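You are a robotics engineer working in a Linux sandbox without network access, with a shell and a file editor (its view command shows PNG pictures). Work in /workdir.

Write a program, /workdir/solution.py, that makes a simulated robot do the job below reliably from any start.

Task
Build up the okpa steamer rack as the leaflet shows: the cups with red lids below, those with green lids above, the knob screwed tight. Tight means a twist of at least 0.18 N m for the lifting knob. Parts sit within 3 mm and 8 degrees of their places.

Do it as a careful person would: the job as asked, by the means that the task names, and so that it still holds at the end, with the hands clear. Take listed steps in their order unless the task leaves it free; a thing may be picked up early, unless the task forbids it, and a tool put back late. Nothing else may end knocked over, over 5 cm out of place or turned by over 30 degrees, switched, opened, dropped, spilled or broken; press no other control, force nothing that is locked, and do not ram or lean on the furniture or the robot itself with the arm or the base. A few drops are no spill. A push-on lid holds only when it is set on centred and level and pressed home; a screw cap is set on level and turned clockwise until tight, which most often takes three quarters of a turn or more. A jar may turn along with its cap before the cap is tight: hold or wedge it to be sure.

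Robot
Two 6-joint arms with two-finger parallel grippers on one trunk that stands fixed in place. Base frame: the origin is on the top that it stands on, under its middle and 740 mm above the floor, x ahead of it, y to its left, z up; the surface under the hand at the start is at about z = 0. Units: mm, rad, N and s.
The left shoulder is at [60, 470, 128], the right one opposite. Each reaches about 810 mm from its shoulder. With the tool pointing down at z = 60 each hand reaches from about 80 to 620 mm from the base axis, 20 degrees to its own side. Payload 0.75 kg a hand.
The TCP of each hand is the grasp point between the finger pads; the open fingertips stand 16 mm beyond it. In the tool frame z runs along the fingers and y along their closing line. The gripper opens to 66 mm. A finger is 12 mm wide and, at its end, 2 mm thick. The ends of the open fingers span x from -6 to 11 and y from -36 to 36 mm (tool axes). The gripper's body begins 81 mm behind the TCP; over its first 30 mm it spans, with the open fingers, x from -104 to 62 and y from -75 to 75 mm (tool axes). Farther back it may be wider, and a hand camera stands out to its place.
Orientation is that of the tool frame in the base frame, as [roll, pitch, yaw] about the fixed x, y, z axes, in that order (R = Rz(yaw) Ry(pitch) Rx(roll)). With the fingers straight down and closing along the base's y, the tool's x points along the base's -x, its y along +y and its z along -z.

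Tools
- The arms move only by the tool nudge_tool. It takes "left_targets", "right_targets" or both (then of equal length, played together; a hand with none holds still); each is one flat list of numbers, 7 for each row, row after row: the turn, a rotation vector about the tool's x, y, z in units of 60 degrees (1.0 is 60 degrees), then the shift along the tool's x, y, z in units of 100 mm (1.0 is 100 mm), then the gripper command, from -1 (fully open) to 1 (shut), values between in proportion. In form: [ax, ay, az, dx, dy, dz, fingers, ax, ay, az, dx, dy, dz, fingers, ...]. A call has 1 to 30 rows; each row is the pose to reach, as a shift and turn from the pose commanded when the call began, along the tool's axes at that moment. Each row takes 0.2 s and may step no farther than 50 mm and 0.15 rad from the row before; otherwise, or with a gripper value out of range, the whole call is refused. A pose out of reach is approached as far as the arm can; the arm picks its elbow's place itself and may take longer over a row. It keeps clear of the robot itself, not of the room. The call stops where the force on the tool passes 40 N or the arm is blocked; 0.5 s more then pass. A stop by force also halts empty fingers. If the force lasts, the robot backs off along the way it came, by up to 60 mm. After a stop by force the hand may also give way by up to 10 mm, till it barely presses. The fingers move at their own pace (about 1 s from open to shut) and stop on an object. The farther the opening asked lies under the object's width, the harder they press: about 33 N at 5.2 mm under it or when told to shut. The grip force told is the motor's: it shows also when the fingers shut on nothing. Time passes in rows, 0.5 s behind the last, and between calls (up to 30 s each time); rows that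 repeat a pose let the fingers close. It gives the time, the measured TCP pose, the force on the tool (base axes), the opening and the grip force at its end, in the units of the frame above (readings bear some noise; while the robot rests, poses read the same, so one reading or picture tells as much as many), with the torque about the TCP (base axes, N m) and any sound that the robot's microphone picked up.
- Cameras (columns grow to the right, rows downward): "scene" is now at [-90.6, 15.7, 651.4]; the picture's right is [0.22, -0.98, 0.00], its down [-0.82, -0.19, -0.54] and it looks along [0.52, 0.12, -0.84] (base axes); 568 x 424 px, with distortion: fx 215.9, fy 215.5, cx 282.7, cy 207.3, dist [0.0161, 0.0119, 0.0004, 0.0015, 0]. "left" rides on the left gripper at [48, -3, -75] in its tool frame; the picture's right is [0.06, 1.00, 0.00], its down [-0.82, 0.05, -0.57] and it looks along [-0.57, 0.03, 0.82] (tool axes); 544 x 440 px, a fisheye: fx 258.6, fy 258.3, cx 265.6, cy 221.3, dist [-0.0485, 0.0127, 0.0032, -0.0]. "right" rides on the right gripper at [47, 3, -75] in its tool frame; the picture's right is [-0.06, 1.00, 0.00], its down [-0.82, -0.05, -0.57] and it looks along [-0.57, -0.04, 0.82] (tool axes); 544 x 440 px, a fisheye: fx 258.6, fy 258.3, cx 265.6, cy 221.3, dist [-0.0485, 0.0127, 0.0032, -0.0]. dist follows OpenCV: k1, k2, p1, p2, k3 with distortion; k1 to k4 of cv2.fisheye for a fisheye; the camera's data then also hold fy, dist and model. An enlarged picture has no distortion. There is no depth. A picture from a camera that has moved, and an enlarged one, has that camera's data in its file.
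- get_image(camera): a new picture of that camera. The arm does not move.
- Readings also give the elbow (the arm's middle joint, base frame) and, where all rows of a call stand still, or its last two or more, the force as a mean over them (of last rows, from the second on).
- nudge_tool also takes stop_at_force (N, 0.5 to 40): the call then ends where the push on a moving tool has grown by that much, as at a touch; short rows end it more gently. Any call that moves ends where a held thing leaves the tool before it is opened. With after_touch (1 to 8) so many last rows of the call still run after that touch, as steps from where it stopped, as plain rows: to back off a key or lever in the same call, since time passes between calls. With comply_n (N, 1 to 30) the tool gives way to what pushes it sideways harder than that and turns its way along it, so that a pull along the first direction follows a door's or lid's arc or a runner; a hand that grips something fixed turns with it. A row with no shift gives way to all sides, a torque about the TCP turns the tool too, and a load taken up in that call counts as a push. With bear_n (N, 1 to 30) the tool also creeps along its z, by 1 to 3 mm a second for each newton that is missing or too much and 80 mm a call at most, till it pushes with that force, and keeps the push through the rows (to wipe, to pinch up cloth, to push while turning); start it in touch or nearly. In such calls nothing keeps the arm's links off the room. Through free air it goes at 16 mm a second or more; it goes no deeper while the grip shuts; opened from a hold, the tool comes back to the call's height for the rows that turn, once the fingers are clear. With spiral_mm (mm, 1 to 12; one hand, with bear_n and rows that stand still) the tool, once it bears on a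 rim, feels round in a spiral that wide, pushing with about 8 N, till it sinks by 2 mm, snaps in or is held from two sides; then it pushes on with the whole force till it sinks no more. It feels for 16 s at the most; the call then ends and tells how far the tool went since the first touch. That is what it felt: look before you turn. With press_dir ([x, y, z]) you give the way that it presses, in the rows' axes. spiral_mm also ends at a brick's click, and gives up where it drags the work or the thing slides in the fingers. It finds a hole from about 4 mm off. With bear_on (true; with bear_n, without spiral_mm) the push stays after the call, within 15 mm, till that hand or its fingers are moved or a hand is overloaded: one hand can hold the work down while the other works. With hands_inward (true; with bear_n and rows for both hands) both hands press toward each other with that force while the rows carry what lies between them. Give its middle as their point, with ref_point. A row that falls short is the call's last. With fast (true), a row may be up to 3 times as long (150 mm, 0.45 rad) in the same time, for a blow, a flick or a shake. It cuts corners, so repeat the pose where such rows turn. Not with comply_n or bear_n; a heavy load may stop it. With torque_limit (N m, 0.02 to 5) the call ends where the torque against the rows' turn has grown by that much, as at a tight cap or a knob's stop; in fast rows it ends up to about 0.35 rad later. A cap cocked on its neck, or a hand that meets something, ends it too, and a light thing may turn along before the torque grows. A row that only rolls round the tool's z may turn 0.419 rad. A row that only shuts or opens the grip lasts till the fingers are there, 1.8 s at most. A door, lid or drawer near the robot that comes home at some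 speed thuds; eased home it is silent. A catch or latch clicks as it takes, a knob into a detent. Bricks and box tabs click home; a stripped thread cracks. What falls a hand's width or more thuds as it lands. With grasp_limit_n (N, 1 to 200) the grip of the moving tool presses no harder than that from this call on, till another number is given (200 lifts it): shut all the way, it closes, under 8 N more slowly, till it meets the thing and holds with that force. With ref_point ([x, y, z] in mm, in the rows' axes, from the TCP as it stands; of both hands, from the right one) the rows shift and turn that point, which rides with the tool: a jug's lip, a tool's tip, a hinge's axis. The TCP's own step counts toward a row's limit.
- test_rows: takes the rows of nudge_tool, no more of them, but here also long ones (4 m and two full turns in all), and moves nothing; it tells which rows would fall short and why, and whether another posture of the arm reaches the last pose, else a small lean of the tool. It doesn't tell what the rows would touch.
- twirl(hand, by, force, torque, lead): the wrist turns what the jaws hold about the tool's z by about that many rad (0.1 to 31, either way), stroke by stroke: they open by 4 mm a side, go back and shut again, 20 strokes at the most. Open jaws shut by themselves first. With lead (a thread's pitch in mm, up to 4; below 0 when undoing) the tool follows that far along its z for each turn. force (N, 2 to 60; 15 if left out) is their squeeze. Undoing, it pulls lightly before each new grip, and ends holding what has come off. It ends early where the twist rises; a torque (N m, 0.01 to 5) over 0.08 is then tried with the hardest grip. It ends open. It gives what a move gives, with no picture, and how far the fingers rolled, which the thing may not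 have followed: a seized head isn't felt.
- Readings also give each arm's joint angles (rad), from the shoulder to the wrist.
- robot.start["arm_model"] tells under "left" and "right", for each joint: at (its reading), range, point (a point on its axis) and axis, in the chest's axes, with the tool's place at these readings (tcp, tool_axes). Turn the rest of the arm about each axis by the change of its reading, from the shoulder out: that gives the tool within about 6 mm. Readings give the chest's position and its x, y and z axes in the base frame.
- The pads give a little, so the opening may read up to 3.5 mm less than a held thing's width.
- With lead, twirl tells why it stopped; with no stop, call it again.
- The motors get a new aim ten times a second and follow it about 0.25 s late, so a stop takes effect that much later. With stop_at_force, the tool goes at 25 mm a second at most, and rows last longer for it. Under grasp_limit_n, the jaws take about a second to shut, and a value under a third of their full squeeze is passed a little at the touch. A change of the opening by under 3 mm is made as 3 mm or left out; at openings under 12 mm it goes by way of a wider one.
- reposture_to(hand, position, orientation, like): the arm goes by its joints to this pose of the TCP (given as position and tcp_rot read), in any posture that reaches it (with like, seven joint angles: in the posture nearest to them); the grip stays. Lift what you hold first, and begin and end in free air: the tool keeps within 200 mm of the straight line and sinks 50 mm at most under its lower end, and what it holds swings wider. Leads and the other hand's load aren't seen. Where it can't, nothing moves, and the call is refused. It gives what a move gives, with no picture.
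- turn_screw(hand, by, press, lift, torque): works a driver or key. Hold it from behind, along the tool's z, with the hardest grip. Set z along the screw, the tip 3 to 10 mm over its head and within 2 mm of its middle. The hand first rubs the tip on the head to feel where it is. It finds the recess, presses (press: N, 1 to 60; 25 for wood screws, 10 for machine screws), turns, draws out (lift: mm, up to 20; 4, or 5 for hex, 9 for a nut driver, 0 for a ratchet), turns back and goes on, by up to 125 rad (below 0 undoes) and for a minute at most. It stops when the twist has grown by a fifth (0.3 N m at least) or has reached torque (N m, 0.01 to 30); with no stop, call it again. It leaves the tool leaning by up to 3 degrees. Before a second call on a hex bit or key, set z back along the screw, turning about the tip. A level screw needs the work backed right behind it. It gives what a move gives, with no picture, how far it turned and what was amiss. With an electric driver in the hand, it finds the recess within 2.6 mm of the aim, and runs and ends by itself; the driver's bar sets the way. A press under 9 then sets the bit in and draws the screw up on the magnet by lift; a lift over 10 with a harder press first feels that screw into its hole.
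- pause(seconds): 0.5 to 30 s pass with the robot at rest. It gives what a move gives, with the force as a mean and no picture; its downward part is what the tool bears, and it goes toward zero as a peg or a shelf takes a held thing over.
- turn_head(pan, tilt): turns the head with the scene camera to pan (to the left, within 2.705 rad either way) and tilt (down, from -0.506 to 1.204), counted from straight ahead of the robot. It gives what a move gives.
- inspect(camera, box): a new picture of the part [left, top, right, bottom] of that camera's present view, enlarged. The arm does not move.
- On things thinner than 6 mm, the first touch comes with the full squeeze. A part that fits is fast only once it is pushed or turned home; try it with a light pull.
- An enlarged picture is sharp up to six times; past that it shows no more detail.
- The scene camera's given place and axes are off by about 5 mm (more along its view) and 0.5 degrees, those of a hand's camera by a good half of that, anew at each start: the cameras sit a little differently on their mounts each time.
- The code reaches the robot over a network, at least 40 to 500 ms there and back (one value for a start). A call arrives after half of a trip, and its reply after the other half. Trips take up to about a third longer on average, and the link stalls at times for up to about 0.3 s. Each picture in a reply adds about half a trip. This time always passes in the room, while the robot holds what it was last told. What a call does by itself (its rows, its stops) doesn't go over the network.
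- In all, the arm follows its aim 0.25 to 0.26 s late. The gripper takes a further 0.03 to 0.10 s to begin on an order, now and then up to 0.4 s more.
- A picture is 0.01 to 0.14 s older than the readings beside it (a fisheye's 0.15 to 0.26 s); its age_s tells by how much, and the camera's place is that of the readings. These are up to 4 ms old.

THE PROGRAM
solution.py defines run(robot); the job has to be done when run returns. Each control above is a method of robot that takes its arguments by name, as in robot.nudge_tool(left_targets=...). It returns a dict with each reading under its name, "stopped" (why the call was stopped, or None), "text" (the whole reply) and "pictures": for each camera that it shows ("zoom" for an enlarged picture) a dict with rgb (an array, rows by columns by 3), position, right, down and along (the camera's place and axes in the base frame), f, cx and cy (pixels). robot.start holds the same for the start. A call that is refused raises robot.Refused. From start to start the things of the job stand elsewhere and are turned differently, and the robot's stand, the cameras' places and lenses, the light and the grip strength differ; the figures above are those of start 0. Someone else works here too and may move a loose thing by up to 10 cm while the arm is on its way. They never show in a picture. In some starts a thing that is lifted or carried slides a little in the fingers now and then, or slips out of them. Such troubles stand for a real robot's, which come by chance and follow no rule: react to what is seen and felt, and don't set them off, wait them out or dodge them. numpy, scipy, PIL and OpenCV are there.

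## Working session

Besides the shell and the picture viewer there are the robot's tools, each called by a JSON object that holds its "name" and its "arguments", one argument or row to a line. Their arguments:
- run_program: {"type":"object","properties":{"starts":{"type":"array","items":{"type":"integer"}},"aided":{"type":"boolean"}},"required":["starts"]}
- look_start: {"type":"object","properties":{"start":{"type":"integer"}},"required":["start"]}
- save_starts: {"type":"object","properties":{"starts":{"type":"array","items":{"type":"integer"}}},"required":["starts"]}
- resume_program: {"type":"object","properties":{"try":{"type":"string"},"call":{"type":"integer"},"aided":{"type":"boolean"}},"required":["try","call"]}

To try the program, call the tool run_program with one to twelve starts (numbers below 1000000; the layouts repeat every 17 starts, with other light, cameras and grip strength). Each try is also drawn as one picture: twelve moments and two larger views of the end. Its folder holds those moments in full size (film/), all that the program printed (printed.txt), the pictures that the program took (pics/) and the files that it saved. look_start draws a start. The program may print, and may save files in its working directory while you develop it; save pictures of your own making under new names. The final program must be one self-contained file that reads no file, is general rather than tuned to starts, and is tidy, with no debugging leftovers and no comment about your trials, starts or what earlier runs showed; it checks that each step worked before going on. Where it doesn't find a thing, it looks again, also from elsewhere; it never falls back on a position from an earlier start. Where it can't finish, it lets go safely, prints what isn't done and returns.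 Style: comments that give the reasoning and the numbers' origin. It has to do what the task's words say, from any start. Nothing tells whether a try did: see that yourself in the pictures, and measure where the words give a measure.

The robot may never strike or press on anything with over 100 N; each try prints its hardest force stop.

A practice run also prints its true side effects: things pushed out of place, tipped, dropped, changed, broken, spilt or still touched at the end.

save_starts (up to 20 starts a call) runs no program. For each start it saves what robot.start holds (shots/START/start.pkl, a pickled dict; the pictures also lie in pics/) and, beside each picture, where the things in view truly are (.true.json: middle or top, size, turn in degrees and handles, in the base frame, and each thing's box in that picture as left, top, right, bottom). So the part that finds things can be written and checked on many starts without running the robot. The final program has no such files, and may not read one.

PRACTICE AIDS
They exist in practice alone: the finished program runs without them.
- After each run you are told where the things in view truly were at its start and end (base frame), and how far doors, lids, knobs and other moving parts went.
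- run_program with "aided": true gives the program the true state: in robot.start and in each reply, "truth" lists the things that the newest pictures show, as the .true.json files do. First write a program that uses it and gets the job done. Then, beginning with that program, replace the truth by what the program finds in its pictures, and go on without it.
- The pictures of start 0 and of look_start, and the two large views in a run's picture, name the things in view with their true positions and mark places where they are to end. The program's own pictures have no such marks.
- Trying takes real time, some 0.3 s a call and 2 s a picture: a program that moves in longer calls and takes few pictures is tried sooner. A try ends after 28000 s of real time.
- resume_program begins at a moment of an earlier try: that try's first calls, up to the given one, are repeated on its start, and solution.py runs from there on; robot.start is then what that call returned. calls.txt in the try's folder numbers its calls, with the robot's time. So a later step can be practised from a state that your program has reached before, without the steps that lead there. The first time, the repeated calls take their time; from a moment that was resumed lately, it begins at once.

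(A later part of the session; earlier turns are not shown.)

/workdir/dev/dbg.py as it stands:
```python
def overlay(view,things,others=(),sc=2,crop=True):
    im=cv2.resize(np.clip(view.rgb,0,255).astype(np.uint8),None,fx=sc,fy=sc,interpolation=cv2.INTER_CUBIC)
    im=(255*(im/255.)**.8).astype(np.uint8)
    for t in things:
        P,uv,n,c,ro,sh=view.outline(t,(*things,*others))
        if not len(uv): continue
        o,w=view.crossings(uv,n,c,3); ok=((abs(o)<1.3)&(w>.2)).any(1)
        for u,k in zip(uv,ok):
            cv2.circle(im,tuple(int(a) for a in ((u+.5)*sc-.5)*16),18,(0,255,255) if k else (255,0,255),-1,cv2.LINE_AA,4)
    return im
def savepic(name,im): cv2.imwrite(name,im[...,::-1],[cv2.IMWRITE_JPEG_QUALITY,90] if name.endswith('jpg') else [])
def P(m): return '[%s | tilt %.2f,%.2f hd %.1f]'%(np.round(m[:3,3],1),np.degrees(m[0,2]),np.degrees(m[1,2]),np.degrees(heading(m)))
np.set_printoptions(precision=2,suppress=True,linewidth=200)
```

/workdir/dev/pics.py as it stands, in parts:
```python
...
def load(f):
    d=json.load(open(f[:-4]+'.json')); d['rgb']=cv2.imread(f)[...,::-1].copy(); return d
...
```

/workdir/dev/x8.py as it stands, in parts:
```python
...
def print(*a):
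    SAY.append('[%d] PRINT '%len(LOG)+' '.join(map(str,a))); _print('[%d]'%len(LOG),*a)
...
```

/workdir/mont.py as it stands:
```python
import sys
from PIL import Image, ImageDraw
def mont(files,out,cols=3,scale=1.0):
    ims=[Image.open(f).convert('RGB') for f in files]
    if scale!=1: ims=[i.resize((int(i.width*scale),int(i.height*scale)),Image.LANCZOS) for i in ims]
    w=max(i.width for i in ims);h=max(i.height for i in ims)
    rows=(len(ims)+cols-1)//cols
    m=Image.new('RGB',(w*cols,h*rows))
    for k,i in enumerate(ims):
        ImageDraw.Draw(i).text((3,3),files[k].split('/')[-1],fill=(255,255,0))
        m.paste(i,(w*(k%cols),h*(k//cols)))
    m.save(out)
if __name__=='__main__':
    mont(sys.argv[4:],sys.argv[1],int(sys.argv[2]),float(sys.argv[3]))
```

```bash
cd /workdir && cat src/d_arm.py; ls dev; ls runs/036_start122 | tail -40; ls runs/036_start122/pics | tail -30; ls runs/036_start122/film
```

```text
# -------------------------------------------------------------------- arms

# The chain of robot.start['arm_model']: each joint's place in the link before it, and its axis.
LINKS = [((0, 0, 0), Z), ((0, 0, 0), Y), ((59.5, 0, 300), Y), ((0, 0, 200), Z), ((0, 0, 100), Y), ((0, 0, 199.7), Z)]
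JOINT_RANGE = np.array([[-3.054, -1.815, .035, -3.054, -1.833, -3.054], [3.054, 1.222, 3.107, 3.054, 2.199, 3.054]])
UPPER_ARM, FOREARM, HAND = np.hypot(59.5, 300), 300.0, 199.7
ELBOW_SET = np.arctan2(59.5, 300)
OPEN = 66.0
LIFT = 85.0                 # lifted by this, a part clears the cups that stand on the boards
DOWN = about(Y, np.pi)      # the tool with its fingers straight down

# How far each joint's command has to lead it, as fitted to the readings: against the arm's weight
# and the friction that this adds (both per mm of the hand's lever), and against plain friction.
SAG = np.array([0, .28, .13, .6, .6, 0]) * DEG / 100
DRAG = np.array([0, .17, .07, 0, 0, 0]) * DEG / 100
FRICTION = np.array([.15, .24, .25, .15, .17, .2]) * DEG

# The robot's pieces, as (link, block), measured in pictures. The last link's frame is the tool's.
BODY = [(1, Block((110, -25, 25, -35, 35), (310, -25, 25, -35, 35), spacing=50)),
        (2, Block((-40, -35, 35, -50, 50), (300, -25, 25, -35, 35), spacing=40)),
        (5, Block((-230, -30, 30, -40, 40), (-96, -28, 28, -30, 30), spacing=20)),     # wrist
        (5, Block((-96, -33, 30, -76, 76), (-72, -24, 18, -76, 76))),                  # the fingers' rail
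        (5, Block((-93, 20, 63, -10, 10), (-72, 42, 63, -10, 10))),                    # hand camera
        (5, Block((-130, -110, -25, -21, 21), (-88, -110, -62, -21, 21)))]             # block on the other side
FINGER = [Block((16, -6, 6, 0, 2), (-38, -26, 26, 0, 19), spacing=6),
          Block((-38, -28, 28, 0, 24), (-72, -20, 20, 0, 26))]
SHOULDER = [Block((-20, -18, 18, -52, 52), (50, -15, 15, -50, 50)),     # it can hit nothing, but it hides things
            Block((50, -15, 15, -25, 25), (110, -15, 15, -25, 25))]

# What may be off about an arm, and by about how much (see the task's notes on readings and cameras):
# the joints' zeros, the place and lean of its foot, the place and turn of its camera on the hand.
DOUBT = np.r_[[3 * DEG] * 6, 8, 8, 4, .5 * DEG, .5 * DEG, 1e-6, [2.5] * 3, [.3 * DEG] * 3]


def chain(foot, q):
    """The frames of the six links for joint angles q (..., 6)."""
    frames = [foot]
    for i, (at, axis) in enumerate(LINKS):
        frames.append(frames[-1] @ pose(at, np.multiply.outer(q[..., i], axis)))
    return frames[1:]


def solve(foot, tool):
    """Joint angles for tool poses, elbow up and wrist bent forward; NaN where they are out of reach."""
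    tool = inv(foot) @ tool
    x, y, z = np.moveaxis(tool[..., :3, 3] - HAND * tool[..., :3, 2], -1, 0)
    bend = (x * x + y * y + z * z - UPPER_ARM ** 2 - FOREARM ** 2) / (2 * UPPER_ARM * FOREARM)
    bend = np.arccos(np.where(abs(bend) < 1, bend, np.nan))
    waist = np.arctan2(y, x)
    lean = np.arctan2(np.hypot(x, y), z) - np.arctan2(FOREARM * np.sin(bend), UPPER_ARM + FOREARM * np.cos(bend))
    r = about(Y, -np.nan_to_num(lean + bend)) @ about(Z, -waist) @ tool
    return np.stack([waist, lean - ELBOW_SET, bend + ELBOW_SET, np.arctan2(r[..., 1, 2], r[..., 0, 2]),
                     np.arccos(np.clip(r[..., 2, 2], -1, 1)), np.arctan2(r[..., 2, 1], -r[..., 2, 0])], -1)


def camera_pose(picture):
    m = pose(picture['position'])
    m[:3, :3] = Rotation.from_matrix(np.array([picture['right'], picture['down'], picture['along']]).T).as_matrix()
    return m


class Arm:
    """One arm, worked in joint angles, with its friction and its calibration allowed for."""

    def __init__(self, robot, name):
        self.robot, self.name = robot, name
        self.side = 1 if name == 'left' else -1
        self.mirror = np.array([-self.side, 1, 1, -self.side, 1, -self.side])
        self.foot = pose((60, 470 * self.side, 128))
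        self.load, self.grip = None, None       # the part in the fingers, and the tool's pose in its frame
        self.note(robot.start)
        self.mount = inv(self.nominal(self.q)) @ camera_pose(robot.start['pictures'][name])
        self.mount[:3, 3] = 47.5, -3 * self.side, -75
        self.errors, self.sightings = np.zeros(len(DOUBT)), []
        self.command = None         # the commanded joint angles, while they are known
        self.opening = OPEN
        self.hover = None           # the pose from which the tool last went down among things

    def note(self, reply):
        self.reply = reply
        self.q = np.delete(reply[self.name + '_joint angles'], 2) * self.mirror     # the third reading is a dummy
        self.width = reply[self.name + '_grip_width']
        if self.load:
            self.load.pose = self.tool() @ inv(self.grip)

    def nominal(self, q):
        return chain(self.foot, q)[-1]

    def frames(self, q, errors=None):
        """Where the links truly are at the readings q."""
        errors = self.errors if errors is None else errors
        return chain(self.foot @ pose(errors[6:9], errors[9:12]), q + errors[:6])

    def tool(self, q=None):
        return self.frames(self.q if q is None else q)[-1]

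    def joints(self, tool):
        """The readings at which the tool truly has these poses."""
        return solve(self.foot @ pose(self.errors[6:9], self.errors[9:12]), tool) - self.errors[:6]

    def eye(self, q, errors=None):
        errors = self.errors if errors is None else errors
        return self.frames(q, errors)[-1] @ pose(errors[12:15], errors[15:18]) @ self.mount

    def pieces(self, q, width):
        frames = self.frames(q)
        sides = [frames[-1] @ about(Z, turn) @ pose(width / 2 * Y) for turn in (0, np.pi)]
        fingers = [Thing(block, side) for side in sides for block in FINGER]
        return fingers + [Thing(block, frames[i]) for i, block in BODY]

    def footing(self):
        """The arm's foot, where the calibration has it."""
        return [Thing(piece.shape, pose((*self.foot[:2, 3] + self.errors[6:8], 0))) for piece in FOOT]

    def blockers(self):
        return self.pieces(self.q, self.width) + [Thing(block, self.frames(self.q)[1]) for block in SHOULDER]

    def learn(self, seen, covariance):
        """Adds a camera pose, found from known things at the present readings, and solves the calibration anew."""
        unmodelled = np.diag([.8] * 3 + [.12 * DEG] * 3) ** 2
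        self.sightings.append((self.q, seen, inv(np.linalg.cholesky(covariance + unmodelled))))

        def misfit(scaled):
            return np.concatenate([scaled] + [weigh @ gap(self.eye(q, scaled * DOUBT), camera)
                                              for q, camera, weigh in self.sightings])

        self.errors = least_squares(misfit, self.errors / DOUBT, loss='soft_l1', f_scale=2.5).x * DOUBT

    def leads(self, q):
        """By how much the commands must lead the joints at q, to move them down (first row) or up in angle."""
        frames = chain(self.foot, q)
        hand = place(frames[-1], -120 * Z)[0]
        lever = np.array([np.cross(m[:3, :3] @ axis, hand - m[:3, 3])[2] for m, (_, axis) in zip(frames, LINKS)])
        if self.load and self.load.kind == 'tier':      # it adds a quarter to the weight
            lever *= 1.25
        return SAG * lever + np.outer((-1, 1), FRICTION + DRAG * abs(lever))

    def resume(self):
        """Rows count from the commanded pose, which can't be read; this sets it to a known one close by."""
        self.command = self.q + self.leads(self.q).mean(0)
        tool = self.nominal(self.command)
        self.note(self.robot.reposture_to(
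            hand=self.name, position=tool[:3, 3].tolist(),
            orientation=Rotation.from_matrix(tool[:3, :3]).as_euler('xyz').tolist(),
            like=np.insert(self.command * self.mirror, 2, 0).tolist()))

    def targets(self, poses):
        """The rows through these poses, of which the first is the commanded one."""
        steps = [gap(np.eye(4), inv(poses[0]) @ m) for m in poses[1:]]
        rows = [[*step[3:] / (60 * DEG), *step[:3] / 100, 1 - 2 * self.opening / OPEN] for step in steps]
        return {self.name + '_targets': np.ravel(rows).tolist()}

    def play(self, poses, **options):
        self.note(self.robot.nudge_tool(**self.targets(poses), **options))

    def may_reach(self, tool):
        """Whether the robot, which keeps clear of its foot by its own measure, lets the tool come down to this pose."""
        inward = (self.foot - tool)[:3, 3] * (1, 1, 0)
        if norm(inward) > 250:
            return True
        if self.command is None:
            self.resume()
        tool = pose(5 * unit(inward)) @ tool        # to spare, for the corrections on the way
        down = self.joints(np.array([backed(tool, height) for height in (LIFT, LIFT / 2, -3)]))
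        path = np.vstack([np.linspace(self.command, down[0], 12), down[1:]])
        return 'fall short' not in self.robot.test_rows(**self.targets(self.nominal(path)))['text']

    def send(self, commands, **options):
        """Plays commanded joint angles as rows, with rows put in between where the steps are too long."""
        poses = [self.nominal(self.command)]
        for before, after in zip([self.command, *commands], commands):
            step = gap(poses[-1], self.nominal(after))
            count = int(max(norm(step[:3]) / 46, norm(step[3:]) / .14)) + 1
            poses += list(self.nominal(np.linspace(before, after, count + 1)[1:]))
        for first in range(0, len(poses) - 1, 22):      # 22 rows stay under half a turn
            self.play(poses[first:first + 23], **options)
            if self.reply['stopped'] or 'out of reach' in self.reply['text']:
                self.command = None
                # The robot also calls a pose out of reach where the commands merely lead the joints by 3 degrees.
                if self.reply['stopped'] or abs(self.q + self.leads(self.q).mean(0) - commands[-1]).max() > 2 * DEG:
                    raise Trouble(f"the {self.name} arm stopped short: {self.reply['stopped'] or 'out of reach'}")
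                return
        self.command = commands[-1]

    def follow(self, path, rest=2, **options):
        """Takes the readings through path and rests for so many rows. A command leads its joint the way it is to go."""
        if self.command is None:
            self.resume()
        commands, last = [self.command], self.q
        for q in path:
            going = abs(q - last) > .06 * DEG       # a reading's steps are 0.088 degrees
            down, up = self.leads(q)
            commands.append(np.where(going, q + np.where(q > last, up, down), commands[-1]))
            last = np.where(going, q, last)
        self.send(commands[1:] + commands[-1:] * rest, **options)

    def dipped(self, q, depth):
        """The readings q with the shoulder alone turned, so that the tool sinks by depth."""
        return q + np.eye(6)[1] * depth / norm((self.tool(q) - self.foot)[:2, 3])

    def dip(self, depth):
        """Lowers the tool by the shoulder alone; returns how far it sank.

        A joint sticks and slips by some 0.3 degrees, so a straight way strays by 2 mm.
        But the stud is about level with the shoulder, whose errors there only change the depth.
        """
        height = self.tool()[2, 3]
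        self.follow(np.linspace(self.q, self.dipped(self.q, depth), 4)[1:])
        return height - self.tool()[2, 3]

    def trim(self, goal, within):
        """Sets the tool so that a dip would take it to within so many mm of goal. Tells whether it was so already.

        The wrist does the most, at the cost of a slight tilt: its short lever makes its slips small.
        """
        ease = np.array([.1, 0, .08, 1, 1, 1]) * DEG
        weigh = 1 / np.array([.3, .3, 3, .7 * DEG, .7 * DEG, DEG])
        owed = np.zeros(6)
        for tries in range(5):
            q = self.dipped(self.q, (self.tool() - goal)[2, 3])
            miss = gap(self.tool(q), goal)
            if norm(miss[:2]) < within and norm(miss[3:]) < (1 + within) * DEG:
                return tries == 0
            slopes = weigh[:, None] * np.array([gap(self.tool(q), self.tool(q + step)) for step in np.diag(ease)]).T
            step = ease * np.linalg.solve(slopes.T @ slopes + np.eye(6), slopes.T @ (weigh * miss))
            aim = self.q + step + np.where(step * owed > 0, owed, 0)        # a joint that stuck is asked for more
            self.follow([aim])
            owed = aim - self.q
        return False

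    def line(self, goal, stride=25):
        """The readings along a straight way from the present pose to goal."""
        start = self.tool()
        step = gap(start, goal)
        count = int(max(norm(step[:3]), norm(step[3:]) * 300) / stride) + 1
        path = self.joints(np.array([moved(start, step * (i + 1) / count) for i in range(count)]))
        if not ((path > JOINT_RANGE[0]) & (path < JOINT_RANGE[1])).all():
            raise Trouble(f'the {self.name} arm does not reach')
        return path

    def arc(self, q, bulge=0, stride=40):
        """The readings along a way straight in the joints, with bulge added at its middle; it eases in and out."""
        share = np.linspace(0, 1, 41)[:, None]
        curve = self.q + (1 - np.cos(np.pi * share)) / 2 * (q - self.q) + np.sin(np.pi * share) * bulge
        stops = self.nominal(curve)
        steps = np.array([gap(a, b) for a, b in zip(stops, stops[1:])])
        along = np.cumsum([0, *np.maximum(norm(steps[:, :3], axis=1), 300 * norm(steps[:, 3:], axis=1))])
        count = int(along[-1] / stride) + 1
        rows = np.cumsum([.5] + [1] * (count - 1) + [.5]) / count * along[-1]
        return np.stack([np.interp(rows, along, joint) for joint in curve.T], 1)

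    def posture(self, inward, radius, height, lean, roll):
        """The readings for a place by the foot: its bearing from ahead, and the fingers' outward lean, in degrees."""
        plane = pose(self.foot[:3, 3] * (1, 1, 0)) @ about(Z, -self.side * inward * DEG)
        turn = about(Y, -lean * DEG) @ DOWN @ about(Z, self.side * roll * DEG)
        return self.joints(plane @ pose((radius, 0, height)) @ turn)

    def rise(self):
        """Goes straight up again, to where the hand is clear of things."""
        off = np.zeros(3) if self.hover is None else (self.tool() - self.hover)[:3, 3]
        if off[2] < -5:
            self.follow(self.line(backed(pose(off) @ self.hover, -off[2]), 15))

    def roll(self, angle, stride=.4, **options):
        """Turns the last joint alone, by stride in each row. Tells whether a torque_limit stopped it."""
        if self.command is None:
            self.resume()
        self.play(about(Z, np.linspace(0, angle, int(abs(angle) / stride) + 2)), **options)
        stopped = self.reply['stopped']
        self.command = None if stopped else self.command + np.eye(6)[5] * angle
        if stopped and 'torque' not in stopped:
            raise Trouble(f'the {self.name} wrist stopped short: {stopped}')
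        return bool(stopped)

    def jaws(self, opening, force=200):
        self.opening = opening
        self.follow([self.q], rest=0, grasp_limit_n=force)


an1.py
an2.py
an3.py
an4.py
an5.py
an6.py
an7.py
an8.py
an9.py
build.py
calls.py
col.py
core.py
core_old.py
dbg.py
grips.py
kin0.py
lay.py
moves.py
pics.py
plot.py
rec.py
replay.py
sub.py
t1.py
t10.py
t11.py
t12.py
t13.py
t14.py
t15.py
t16.py
t17.py
t18.py
t19.py
t2.py
t20.py
t21.py
t22.py
t23.py
t24.py
t25.py
t26.py
t27.py
t28.py
t29.py
t3.py
t30.py
t31.py
t32.py
t33.py
t34.py
t35.py
t36.py
t37.py
t38.py
t39.py
t4.py
t40.py
t41.py
t42.py
t43.py
t44.py
t45.py
t46.py
t47.py
t5.py
t6.py
t7.py
t8.py
t9.py
vis0.py
x1.py
x10.py
x11.py
x12.py
x13.py
x14.py
x15.py
x2.py
x3.py
x4.py
x5.py
x6.py
x7.py
x8.py
x9.py
x_base.py
look_424.jpg
look_427.jpg
look_431.jpg
look_442.jpg
look_445.jpg
look_450.jpg
look_454.jpg
look_457.jpg
look_460.jpg
look_464.jpg
look_471.jpg
look_474.jpg
look_479.jpg
look_483.jpg
look_486.jpg
look_489.jpg
look_493.jpg
look_500.jpg
look_503.jpg
look_508.jpg
look_512.jpg
look_515.jpg
look_518.jpg
look_522.jpg
look_526.jpg
look_529.jpg
look_534.jpg
look_538.jpg
look_542.jpg
look_547.jpg
look_555.jpg
look_561.jpg
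look_564.jpg
look_603.jpg
pics
plan_105.jpg
printed.txt
say.txt
solution.py
start.pkl
589_zoom.json
589_zoom.png
592_right.json
592_right.png
593_zoom.json
593_zoom.png
598_right.json
598_right.png
599_zoom.json
599_zoom.png
606_right.json
606_right.png
607_zoom.json
607_zoom.png
610_zoom.json
610_zoom.png
612_left.json
612_left.png
613_zoom.json
613_zoom.png
615_left.json
615_left.png
616_zoom.json
616_zoom.png
657_left.json
657_left.png
658_zoom.json
658_zoom.png
667_zoom.json
667_zoom.png
00_0s.png
01_41s.png
02_83s.png
03_126s.png
04_188s.png
05_267s.png
06_334s.png
07_456s.png
08_628s.png
09_775s.png
10_907s.png
11_1028s.png
```

```bash
cd /workdir/runs/036_start122 && python3 ../../mont.py /tmp/m.png 3 0.8 pics/607_zoom.png pics/610_zoom.png pics/613_zoom.png pics/616_zoom.png pics/658_zoom.png pics/667_zoom.png && tail -22 calls.txt | cut -c1-200; cat printed.txt | tail; cat ../../dev/replay.py; cat ../../dev/x8.py; cat ../../dev/x15.py
```

```text
591 978.0 s nudge_tool
592 979.6 s nudge_tool
593 985.1 s nudge_tool
594 986.4 s nudge_tool
595 989.6 s nudge_tool
596 991.2 s nudge_tool
597 996.7 s nudge_tool
598 998.0 s nudge_tool
599 1001.2 s nudge_tool
600 1002.9 s nudge_tool
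601 1006.1 s nudge_tool
602 1006.4 s get_image
603 1006.9 s inspect
604 1009.6 s reposture_to
605 1011.2 s nudge_tool
606 1017.8 s nudge_tool
607 1018.9 s reposture_to
608 1020.1 s nudge_tool
609 1021.5 s nudge_tool
610 1023.8 s nudge_tool
611 1027.2 s nudge_tool
612 1027.6 s inspect
[612] The rack is built and its knob is tight.
[612] real 2218 cpu 179
"""offline replay of a run: from replay import *; job,rec=replay('runs/008_start46', cp=None)"""
import sys,glob,json,os,pickle
sys.path.insert(0,'/workdir/dev')
exec(open('/workdir/dev/core.py').read()); exec(open('/workdir/dev/dbg.py').read()); exec(open('/workdir/dev/rec.py').read())
class End(Exception): pass
class Fake:
    class Refused(Exception): pass
    def __init__(s,run,at=0):
        s.run=run; s.log=pickle.load(open(run+'/log.pkl','rb')); s.i=at
        s.files=sorted(glob.glob(run+'/pics/*.png'),key=lambda f:(int(os.path.basename(f).split('_')[0]),f)); s.byc={}
        k=len(s.files)-sum(len(r['pictures']) for n,kw,r in s.log)
        for i,(n,kw,r) in enumerate(s.log):
            for c in r['pictures']: s.byc[i,c]=s.files[k]; k+=1
        s.start=s.first()
    def rgb(s,f): return cv2.imread(f)[...,::-1].copy()
    def first(s):
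        st=pickle.load(open(s.run+'/start.pkl','rb'))
        for c,p in st['pictures'].items():
            f=glob.glob(s.run+'/pics/000_%s.png'%c)
            if f: p['rgb']=s.rgb(f[0])
        return st
    def __getattr__(s,name):
        def call(**kw):
            if s.i>=len(s.log) or s.log[s.i][0]!=name: raise End('log has %s at %d, asked %s'%(s.log[s.i][0] if s.i<len(s.log) else None,s.i,name))
            r=dict(s.log[s.i][2]); r['pictures']={c:dict(p,rgb=s.rgb(s.byc[s.i,c])) for c,p in r['pictures'].items()}; s.i+=1
            return r
        return call
def replay(run,cp=None):
    run=os.path.abspath(run); os.makedirs('/tmp/rp',exist_ok=True); os.chdir('/tmp/rp')
    fake=Fake(run,cp or 0); rec=Recorder(fake); LOG[:]=fake.log[:fake.i]
    return (restore(glob.glob(run+'/cp_%03d*.pkl'%cp)[0],rec) if cp else Job(rec)),fake
# full run with logging
_add=Job.add_part
def add_part(self):
    checkpoint(self); _add(self)
Job.add_part=add_part
_tighten=Job.tighten
def tighten(self):
    checkpoint(self); _tighten(self)
Job.tighten=tighten
_take=Job.take
def take(self,mv):
    say('TAKE',mv.thing.kind,mv.arm.name,'cost %.1f'%mv.cost,'at',P(mv.start),'lean %.0f'%np.degrees(np.arctan2(np.cross(mv.grip[:3,2],mv.grip[:3,1])[2],-mv.grip[2,2])),'t %.0f'%mv.arm.reply['time_s'],'real %.0f cpu %.0f'%(time.time()-T0,time.process_time()))
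    _take(self,mv); say('width',mv.arm.width)
Job.take=take
_over=Job.look_over
def look_over(self):
    checkpoint(self,'o'); _over(self); r=self.room
    say('SEEN missing',r.missing(),'sightings',[len(a.sightings) for a in r.arms],' '.join('%s(%d,%d,%d%s)'%(t.kind[0],*t.middle,'' if tilt(t.pose)<.1 else ' t%d'%np.degrees(tilt(t.pose))) for t in r.things if t not in r.rack[1:]))
    savepic('plan_%03d.jpg'%len(LOG),overlay(r.plan,r.things,(),1))
Job.look_over=look_over
_print=print
def print(*a):
    SAY.append('[%d] PRINT '%len(LOG)+' '.join(map(str,a))); _print('[%d]'%len(LOG),*a)
T0=time.time()
_run=run; _Job=Job
def truth(rec,*keys): return [(x['name'][:9],x['centre'],x['yaw'],x['tilt']) for x in rec.truth or [] if any(k in x['name'] for k in keys)]
def twirl_log(rec):
    for i,(n,k,r) in enumerate(LOG):
        if n=='twirl': print(i+1,k,[l for l in r['text'].split('\n') if not l.startswith(('left_','right_','chest','head'))],r['stopped'],[(x['name'][:9],x['centre'],x['yaw']) for x in r.get('truth') or [] if 'knob' in x['name'] or 'stand' in x['name']])
def run(robot):
    global Job
    rec=Recorder(robot)
    job=restore(RESUME,rec) if 'RESUME' in globals() else _Job(rec); JOB.append(job)
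    try:
        Job=lambda robot: job
        _cls=_Job
        _run(rec)
    finally:
        twirl_log(rec); print('real %.0f cpu %.0f'%(time.time()-T0,time.process_time())); finish()
# the scene camera's surveys miss the stand until a hand has looked; the second tier's release is interrupted
_confirm=Room.confirm
def confirm(self,thing,views=()):
    if thing.kind!='stand' or views: _confirm(self,thing,views)
Room.confirm=confirm
_let=_Job.let_go; DONE=[]
def let_go(self,arm,goal):
    thing=arm.load; _let(self,arm,goal)
    if off_rod(self.room,goal)<65 and thing.kind+str(len(self.room.rack)>3) not in DONE:
        DONE.append(thing.kind+str(len(self.room.rack)>3))
        if len(DONE)%2==0 or thing.kind=='tier' and len(self.room.rack)>3: self.room.things.remove(thing)
        raise Trouble('staged on '+thing.kind+(' (known)' if thing in self.room.things else ' (forgotten)'))
_Job.let_go=let_go
```

View /tmp/m.png

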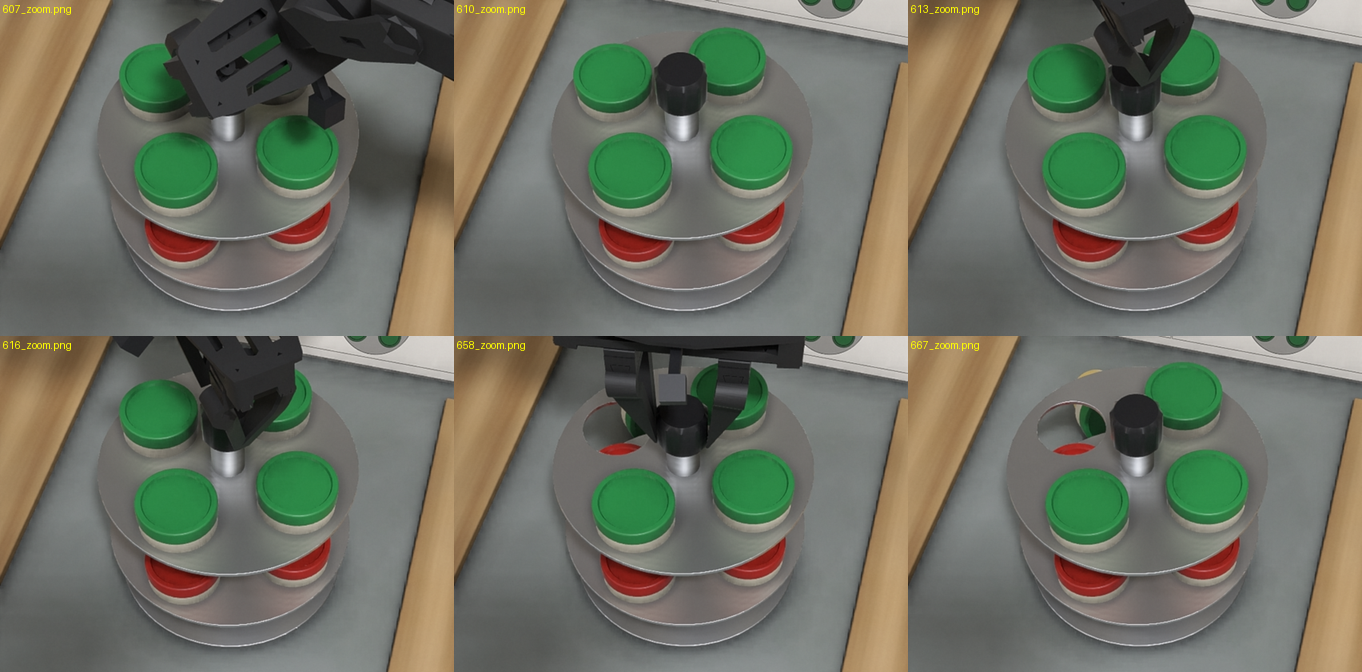

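```bash
cd /workdir/runs/036_start122 && python3 ../../mont.py /tmp/m.png 2 1.2 pics/615_left.png pics/657_left.png film/10_907s.png film/11_1028s.png && python3 - <<'E'
import pickle
L=pickle.load(open('log.pkl','rb'))
for i in range(555,612):
    n,k,r=L[i]
    if n in('nudge_tool','reposture_to'):
        extra=[l for l in r['text'].split('\n') if not l.startswith(('left_','right_','chest','head','time'))]
        print(i+1,n,r['time_s'],r['left_position'],r['left_ft_force'],r['left_ft_torque'],r['left_grip_width'],r['left_joint angles'][-1],r['stopped'],extra)
E
```

```text
556 nudge_tool 886.8 [324.0, 462.9, 261.2] [0.7, -0.3, 0.4] [0.01, 0.0, -0.01] 65.9 -0.087 None ["right joints allow a turn about the tool's z of: [2.967, -2.967]"]
557 nudge_tool 887.9 [324.0, 462.9, 261.2] [0.5, 0.3, -0.1] [0.02, -0.01, -0.01] 65.9 -0.087 None ["right joints allow a turn about the tool's z of: [2.967, -2.967]"]
559 nudge_tool 892.2 [308.8, 142.3, 213.9] [-3.8, 6.1, -2.7] [0.2, 0.17, -0.03] 58.1 -0.084 None ["left joints allow a turn about the tool's z of: [2.967, -3.142]"]
562 nudge_tool 897.3 [308.4, 139.9, 188.8] [-4.8, 5.9, -2.8] [-0.17, -0.07, -0.02] 58.1 -0.075 None ["left joints allow a turn about the tool's z of: [2.967, -3.142]"]
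565 nudge_tool 901.9 [308.7, 139.6, 171.5] [-5.4, 5.5, -1.7] [-0.04, -0.08, 0.04] 58.1 -0.079 None ["left joints allow a turn about the tool's z of: [2.967, -3.142]"]
566 nudge_tool 903.1 [308.9, 139.8, 170.9] [-3.1, 2.8, -0.9] [0.06, 0.09, 0.04] 48.1 -0.08 None ["left joints allow a turn about the tool's z of: [2.967, -3.142]"]
567 nudge_tool 905.2 [309.3, 139.9, 171.0] [-0.5, 0.7, 0.9] [0.13, 0.14, -0.03] 48.1 2.285 None ["left joints allow a turn about the tool's z of: [5.236, -0.698]"]
568 nudge_tool 906.8 [308.5, 139.4, 170.9] [-3.4, 2.1, 0.2] [0.03, -0.01, 0.04] 34.8 2.297 None ["left joints allow a turn about the tool's z of: [5.236, -0.698]"]
569 nudge_tool 912.3 [308.8, 139.7, 170.2] [-4.1, 2.7, -0.4] [0.18, 0.05, 0.02] 34.8 -2.288 None ["left joints allow a turn about the tool's z of: [0.698, -5.236]"]
570 nudge_tool 913.5 [309.1, 139.7, 170.3] [-3.8, 4.4, -2.3] [-0.08, -0.07, 0.02] 47.8 -2.302 None ["left joints allow a turn about the tool's z of: [0.698, -5.236]"]
571 nudge_tool 916.8 [310.4, 139.3, 170.3] [-1.2, 1.4, 0.3] [-0.04, 0.09, 0.02] 47.8 2.288 None ["left joints allow a turn about the tool's z of: [5.236, -0.698]"]
572 nudge_tool 918.4 [308.7, 138.7, 170.3] [-2.2, 1.1, -0.6] [-0.01, -0.05, -0.06] 33.5 2.299 None ["left joints allow a turn about the tool's z of: [5.236, -0.698]"]
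573 nudge_tool 925.5 [309.6, 139.7, 169.6] [-2.9, 3.5, 1.4] [-0.08, -0.03, 0.04] 33.5 -2.292 None ["left joints allow a turn about the tool's z of: [0.698, -5.236]"]
574 nudge_tool 926.7 [309.7, 139.7, 169.7] [-3.5, 4.7, -3.6] [-0.2, -0.13, 0.03] 47.5 -2.299 None ["left joints allow a turn about the tool's z of: [0.698, -5.236]"]
575 nudge_tool 930.0 [310.3, 138.8, 169.4] [-0.5, 1.6, -1.5] [-0.19, -0.1, 0.03] 47.5 2.286 None ["left joints allow a turn about the tool's z of: [5.236, -0.698]"]
576 nudge_tool 931.6 [308.5, 138.5, 169.6] [-2.3, -0.2, 0.3] [0.01, -0.15, 0.03] 34.3 2.299 None ["left joints allow a turn about the tool's z of: [5.236, -0.698]"]
577 nudge_tool 937.1 [309.7, 139.3, 168.9] [-1.0, -0.9, -0.2] [0.14, 0.07, 0.06] 34.3 -2.286 None ["left joints allow a turn about the tool's z of: [0.698, -5.236]"]
578 nudge_tool 938.3 [309.8, 139.3, 168.9] [0.4, -0.6, -0.5] [-0.09, -0.06, 0.02] 48.3 -2.297 None ["left joints allow a turn about the tool's z of: [0.698, -5.236]"]
579 nudge_tool 941.6 [310.0, 139.5, 168.9] [-0.9, 0.5, -0.8] [-0.01, 0.01, -0.01] 48.3 2.285 None ["left joints allow a turn about the tool's z of: [5.236, -0.698]"]
580 nudge_tool 943.2 [308.9, 139.3, 168.9] [-3.9, 2.7, 0.8] [-0.17, -0.18, 0.0] 35.1 2.293 None ["left joints allow a turn about the tool's z of: [5.236, -0.698]"]
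581 nudge_tool 948.7 [309.1, 139.3, 168.0] [-0.7, -0.5, -0.2] [0.03, 0.06, 0.09] 35.1 -2.295 None ["left joints allow a turn about the tool's z of: [0.698, -5.236]"]
582 nudge_tool 949.9 [309.7, 139.8, 168.0] [0.4, -1.7, -0.2] [0.16, 0.08, -0.01] 48.3 -2.306 None ["left joints allow a turn about the tool's z of: [0.698, -5.236]"]
583 nudge_tool 953.2 [310.2, 139.8, 168.1] [0.8, -1.3, 0.6] [0.07, 0.1, -0.01] 48.3 2.288 None ["left joints allow a turn about the tool's z of: [5.236, -0.698]"]
584 nudge_tool 954.8 [309.3, 139.7, 168.1] [-0.6, 0.0, 4.4] [0.19, 0.2, 0.0] 34.3 2.3 None ["left joints allow a turn about the tool's z of: [5.236, -0.698]"]
585 nudge_tool 960.7 [308.9, 139.4, 167.4] [-3.7, 3.5, 0.2] [-0.18, -0.13, 0.06] 34.3 -2.29 None ["left joints allow a turn about the tool's z of: [0.698, -5.236]"]
586 nudge_tool 961.9 [309.2, 139.5, 167.5] [-1.7, 0.8, -0.7] [0.16, 0.03, 0.01] 48.3 -2.297 None ["left joints allow a turn about the tool's z of: [0.698, -5.236]"]
587 nudge_tool 965.2 [310.3, 139.7, 167.9] [0.0, -0.6, 0.0] [0.03, 0.0, 0.0] 48.3 2.288 None ["left joints allow a turn about the tool's z of: [5.236, -0.698]"]
588 nudge_tool 966.9 [309.1, 139.0, 168.0] [-2.3, 3.0, -0.3] [-0.28, 0.15, 0.03] 33.5 2.297 None ["left joints allow a turn about the tool's z of: [5.236, -0.698]"]
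589 nudge_tool 973.5 [309.7, 139.5, 167.3] [-1.6, -1.0, 0.1] [0.01, -0.06, 0.06] 33.5 -2.292 None ["left joints allow a turn about the tool's z of: [0.698, -5.236]"]
590 nudge_tool 974.8 [309.7, 139.5, 167.3] [0.0, -0.5, -0.3] [0.04, -0.03, 0.06] 47.5 -2.304 None ["left joints allow a turn about the tool's z of: [0.698, -5.236]"]
591 nudge_tool 978.0 [310.2, 139.5, 167.5] [-1.4, 1.6, -2.4] [-0.01, 0.01, -0.01] 47.5 2.288 None ["left joints allow a turn about the tool's z of: [5.236, -0.698]"]
592 nudge_tool 979.6 [309.1, 138.9, 167.9] [-4.9, 4.5, -0.5] [-0.28, -0.06, 0.05] 34.8 2.3 None ["left joints allow a turn about the tool's z of: [5.236, -0.698]"]
593 nudge_tool 985.1 [309.6, 139.0, 167.0] [-0.4, -3.2, 0.0] [0.26, 0.16, 0.08] 34.6 -2.285 None ["left joints allow a turn about the tool's z of: [0.698, -5.236]"]
594 nudge_tool 986.4 [309.6, 138.9, 167.0] [-0.3, 0.0, -0.5] [0.1, -0.06, -0.02] 47.5 -2.299 None ["left joints allow a turn about the tool's z of: [0.698, -5.236]"]
595 nudge_tool 989.6 [309.8, 139.0, 167.3] [0.2, -0.7, -0.9] [0.02, 0.07, 0.0] 47.5 2.292 None ["left joints allow a turn about the tool's z of: [5.236, -0.698]"]
596 nudge_tool 991.2 [309.1, 138.5, 167.3] [-2.1, 2.9, -0.9] [-0.28, 0.07, 0.0] 35.1 2.3 None ["left joints allow a turn about the tool's z of: [5.236, -0.698]"]
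597 nudge_tool 996.7 [309.6, 139.0, 166.6] [-2.0, 2.8, 0.4] [-0.07, -0.04, 0.03] 35.1 -2.285 None ["left joints allow a turn about the tool's z of: [0.698, -5.236]"]
598 nudge_tool 998.0 [309.6, 138.9, 166.7] [-2.4, 2.1, -1.5] [0.01, -0.07, 0.02] 48.3 -2.297 None ["left joints allow a turn about the tool's z of: [0.698, -5.236]"]
599 nudge_tool 1001.2 [309.6, 139.0, 167.2] [0.6, -0.6, -0.5] [-0.03, 0.04, 0.01] 48.3 2.285 None ["left joints allow a turn about the tool's z of: [5.236, -0.698]"]
600 nudge_tool 1002.9 [309.3, 138.7, 167.2] [-5.1, 3.4, -0.5] [-0.2, -0.21, -0.04] 34.3 2.297 None ["left joints allow a turn about the tool's z of: [5.236, -0.698]"]
601 nudge_tool 1006.1 [309.0, 138.9, 167.0] [-0.5, 1.0, 0.0] [-0.14, -0.11, -0.18] 34.3 0.956 stopped in row 8 (left hand): the torque grew by the amount asked; the commanded pose is now the measured one ["left joints allow a turn about the tool's z of: [4.014, -2.094]", 'heard: thud', 'stopped in row 8 (left hand): the torque grew by the amount asked; the commanded pose is now the measured one']
604 reposture_to 1009.6 [308.9, 138.9, 167.0] [1.3, -1.8, 0.8] [0.13, 0.0, 0.1] 34.0 0.962 None []
605 nudge_tool 1011.2 [308.9, 138.9, 167.0] [1.7, -1.0, 0.4] [0.05, -0.05, 0.11] 33.8 0.96 None ["left joints allow a turn about the tool's z of: [4.014, -2.094]"]
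606 nudge_tool 1017.8 [308.9, 139.0, 167.0] [-0.1, 1.3, -0.2] [0.01, -0.07, -0.02] 33.8 0.642 stopped in row 13 (left hand): the torque grew by the amount asked; the commanded pose is now the measured one ["left joints allow a turn about the tool's z of: [3.665, -2.269]", 'stopped in row 13 (left hand): the torque grew by the amount asked; the commanded pose is now the measured one']
607 reposture_to 1018.9 [308.9, 139.0, 167.0] [1.7, -3.4, 0.7] [0.21, 0.05, 0.05] 33.8 0.642 None []
608 nudge_tool 1020.1 [308.8, 139.0, 167.0] [2.2, -1.4, 0.5] [0.08, 0.01, 0.01] 47.8 0.642 None ["left joints allow a turn about the tool's z of: [3.665, -2.269]"]
609 nudge_tool 1021.5 [308.7, 138.9, 167.0] [0.0, 0.0, -0.8] [-0.04, -0.1, 0.01] 47.8 0.007 None ["left joints allow a turn about the tool's z of: [2.967, -2.967]"]
610 nudge_tool 1023.8 [308.4, 138.7, 213.8] [6.9, -6.6, 3.8] [0.11, 0.22, -0.01] 47.8 -0.08 None ["left joints allow a turn about the tool's z of: [2.967, -3.142]"]
611 nudge_tool 1027.2 [326.8, 461.7, 260.0] [6.0, -0.6, 3.0] [0.06, -0.13, 0.01] 47.8 -0.091 None ["left joints allow a turn about the tool's z of: [2.967, -3.142]"]
```

View /tmp/m.png

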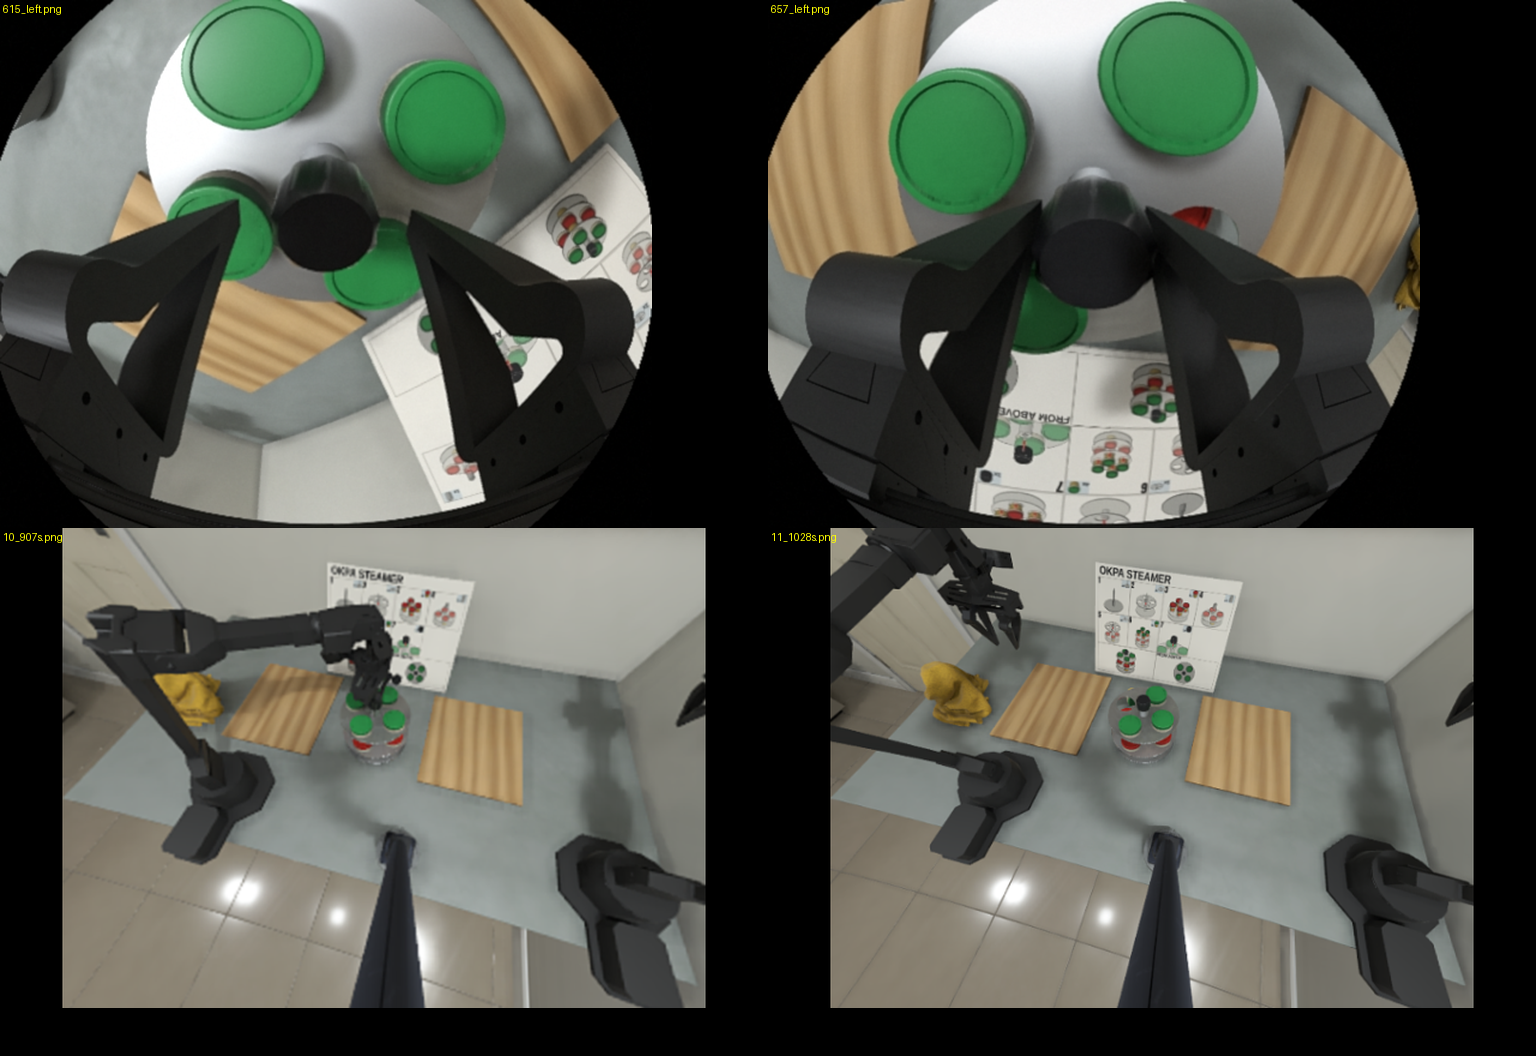

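```bash
cd /workdir && python3 - <<'E'
import pickle,glob
for f in sorted(glob.glob('runs/*/log.pkl')):
    try: L=pickle.load(open(f,'rb'))
    except Exception as e: print(f,e); continue
    o=[]
    for i,(n,k,r) in enumerate(L):
        for l in r['text'].split('\n'):
            if l.startswith('heard'): o.append((i+1,n,l[7:],'TL' if 'torque_limit' in k else '',r['time_s']))
    if o: print(f,len(L),o)
E
python3 - <<'E'
import pickle
L=pickle.load(open('/workdir/runs/036_start122/log.pkl','rb'))
print(L[600][2].keys()); print(L[600][2]['text'])
E
```

```text
dict_keys(['stopped', 'text', 'time_s', 'left_position', 'left_tcp_rot', 'left_ft_force', 'left_ft_torque', 'left_grip_width', 'left_grip_force', 'left_joint angles', 'left_elbow', 'right_position', 'right_tcp_rot', 'right_ft_force', 'right_ft_torque', 'right_grip_width', 'right_grip_force', 'right_joint angles', 'right_elbow', "left joints allow a turn about the tool's z of", 'chest position', 'chest axes', 'head pan, tilt', 'heard', 'stopped in row 8 (left hand)', 'pictures'])
time_s: 1006.1
left_position: [309.0, 138.9, 167.0]
left_tcp_rot: [-3.098, -0.084, -3.055]
left_ft_force: [-0.5, 1.0, 0.0]
left_ft_torque: [-0.14, -0.11, -0.18]
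left_grip_width: 34.3
left_grip_force: 14.3
left_joint angles: [0.881, 0.206, 0.0, 1.511, 0.096, 1.438, 0.956]
left_elbow: [135.9, 377.9, 410.1]
right_position: [326.4, -477.1, 266.2]
right_tcp_rot: [-3.096, 0.035, -3.1]
right_ft_force: [0.5, 0.7, 0.0]
right_ft_torque: [0.01, 0.01, 0.03]
right_grip_width: 58.6
right_grip_force: 0.1
right_joint angles: [0.005, -0.325, 0.0, 1.78, -0.044, 1.649, -0.04]
right_elbow: [21.0, -470.0, 431.2]
left joints allow a turn about the tool's z of: [4.014, -2.094]
chest position: [0.1, -0.0, 128.0]
chest axes: [[1.0, 0.0, 0.0], [0.0, 1.0, 0.0], [0.0, 0.0, 1.0]]
head pan, tilt: [0.25, 1.08]
heard: thud
stopped in row 8 (left hand): the torque grew by the amount asked; the commanded pose is now the measured oneTraceback (most recent call last):
  File "<stdin>", line 6, in <module>
ValueError: too many values to unpack (expected 3)
```

```bash
cd /workdir && grep -n "" runs/036_start129/say.txt | cut -c1-220 | tail -40; tail -15 runs/036_start129/calls.txt; ls runs/036_start129
```

```text
1:[82] PRINT Looking again: there is no free way for the right arm.
2:[83] PRINT Looking again: there is no free way for the right arm.
3:[84] PRINT Looking again: there is no free way for the right arm.
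4:[85] PRINT Looking again: there is no free way for the right arm.
5:[86] PRINT Looking again: there is no free way for the right arm.
6:[87] PRINT Looking again: there is no free way for the right arm.
7:[88] PRINT Looking again: there is no free way for the right arm.
8:[89] PRINT Looking again: there is no free way for the right arm.
9:[90] PRINT Looking again: there is no free way for the right arm.
10:[90] PRINT The right hand could not be cleared: there is no free way for the right arm.
11:[90] PRINT Not done: tier, red cup, red cup, red cup, red cup, sleeve, tier, green cup, green cup, green cup, green cup, knob, tightening the knob.
12:[90] PRINT real 386 cpu 57
76 133.0 s get_image
77 134.3 s inspect
78 139.3 s nudge_tool
79 139.6 s get_image
80 141.1 s inspect
81 144.0 s nudge_tool
82 144.3 s get_image
83 147.3 s pause
84 149.2 s pause
85 151.2 s pause
86 153.2 s pause
87 155.2 s pause
88 157.2 s pause
89 159.2 s pause
90 161.1 s pause
calls.txt
cp_000o.pkl
cp_082o.pkl
cp_083o.pkl
cp_084o.pkl
cp_085o.pkl
cp_086o.pkl
cp_087o.pkl
cp_088o.pkl
cp_089o.pkl
film
film.png
log.pkl
pics
printed.txt
say.txt
solution.py
start.pkl
```

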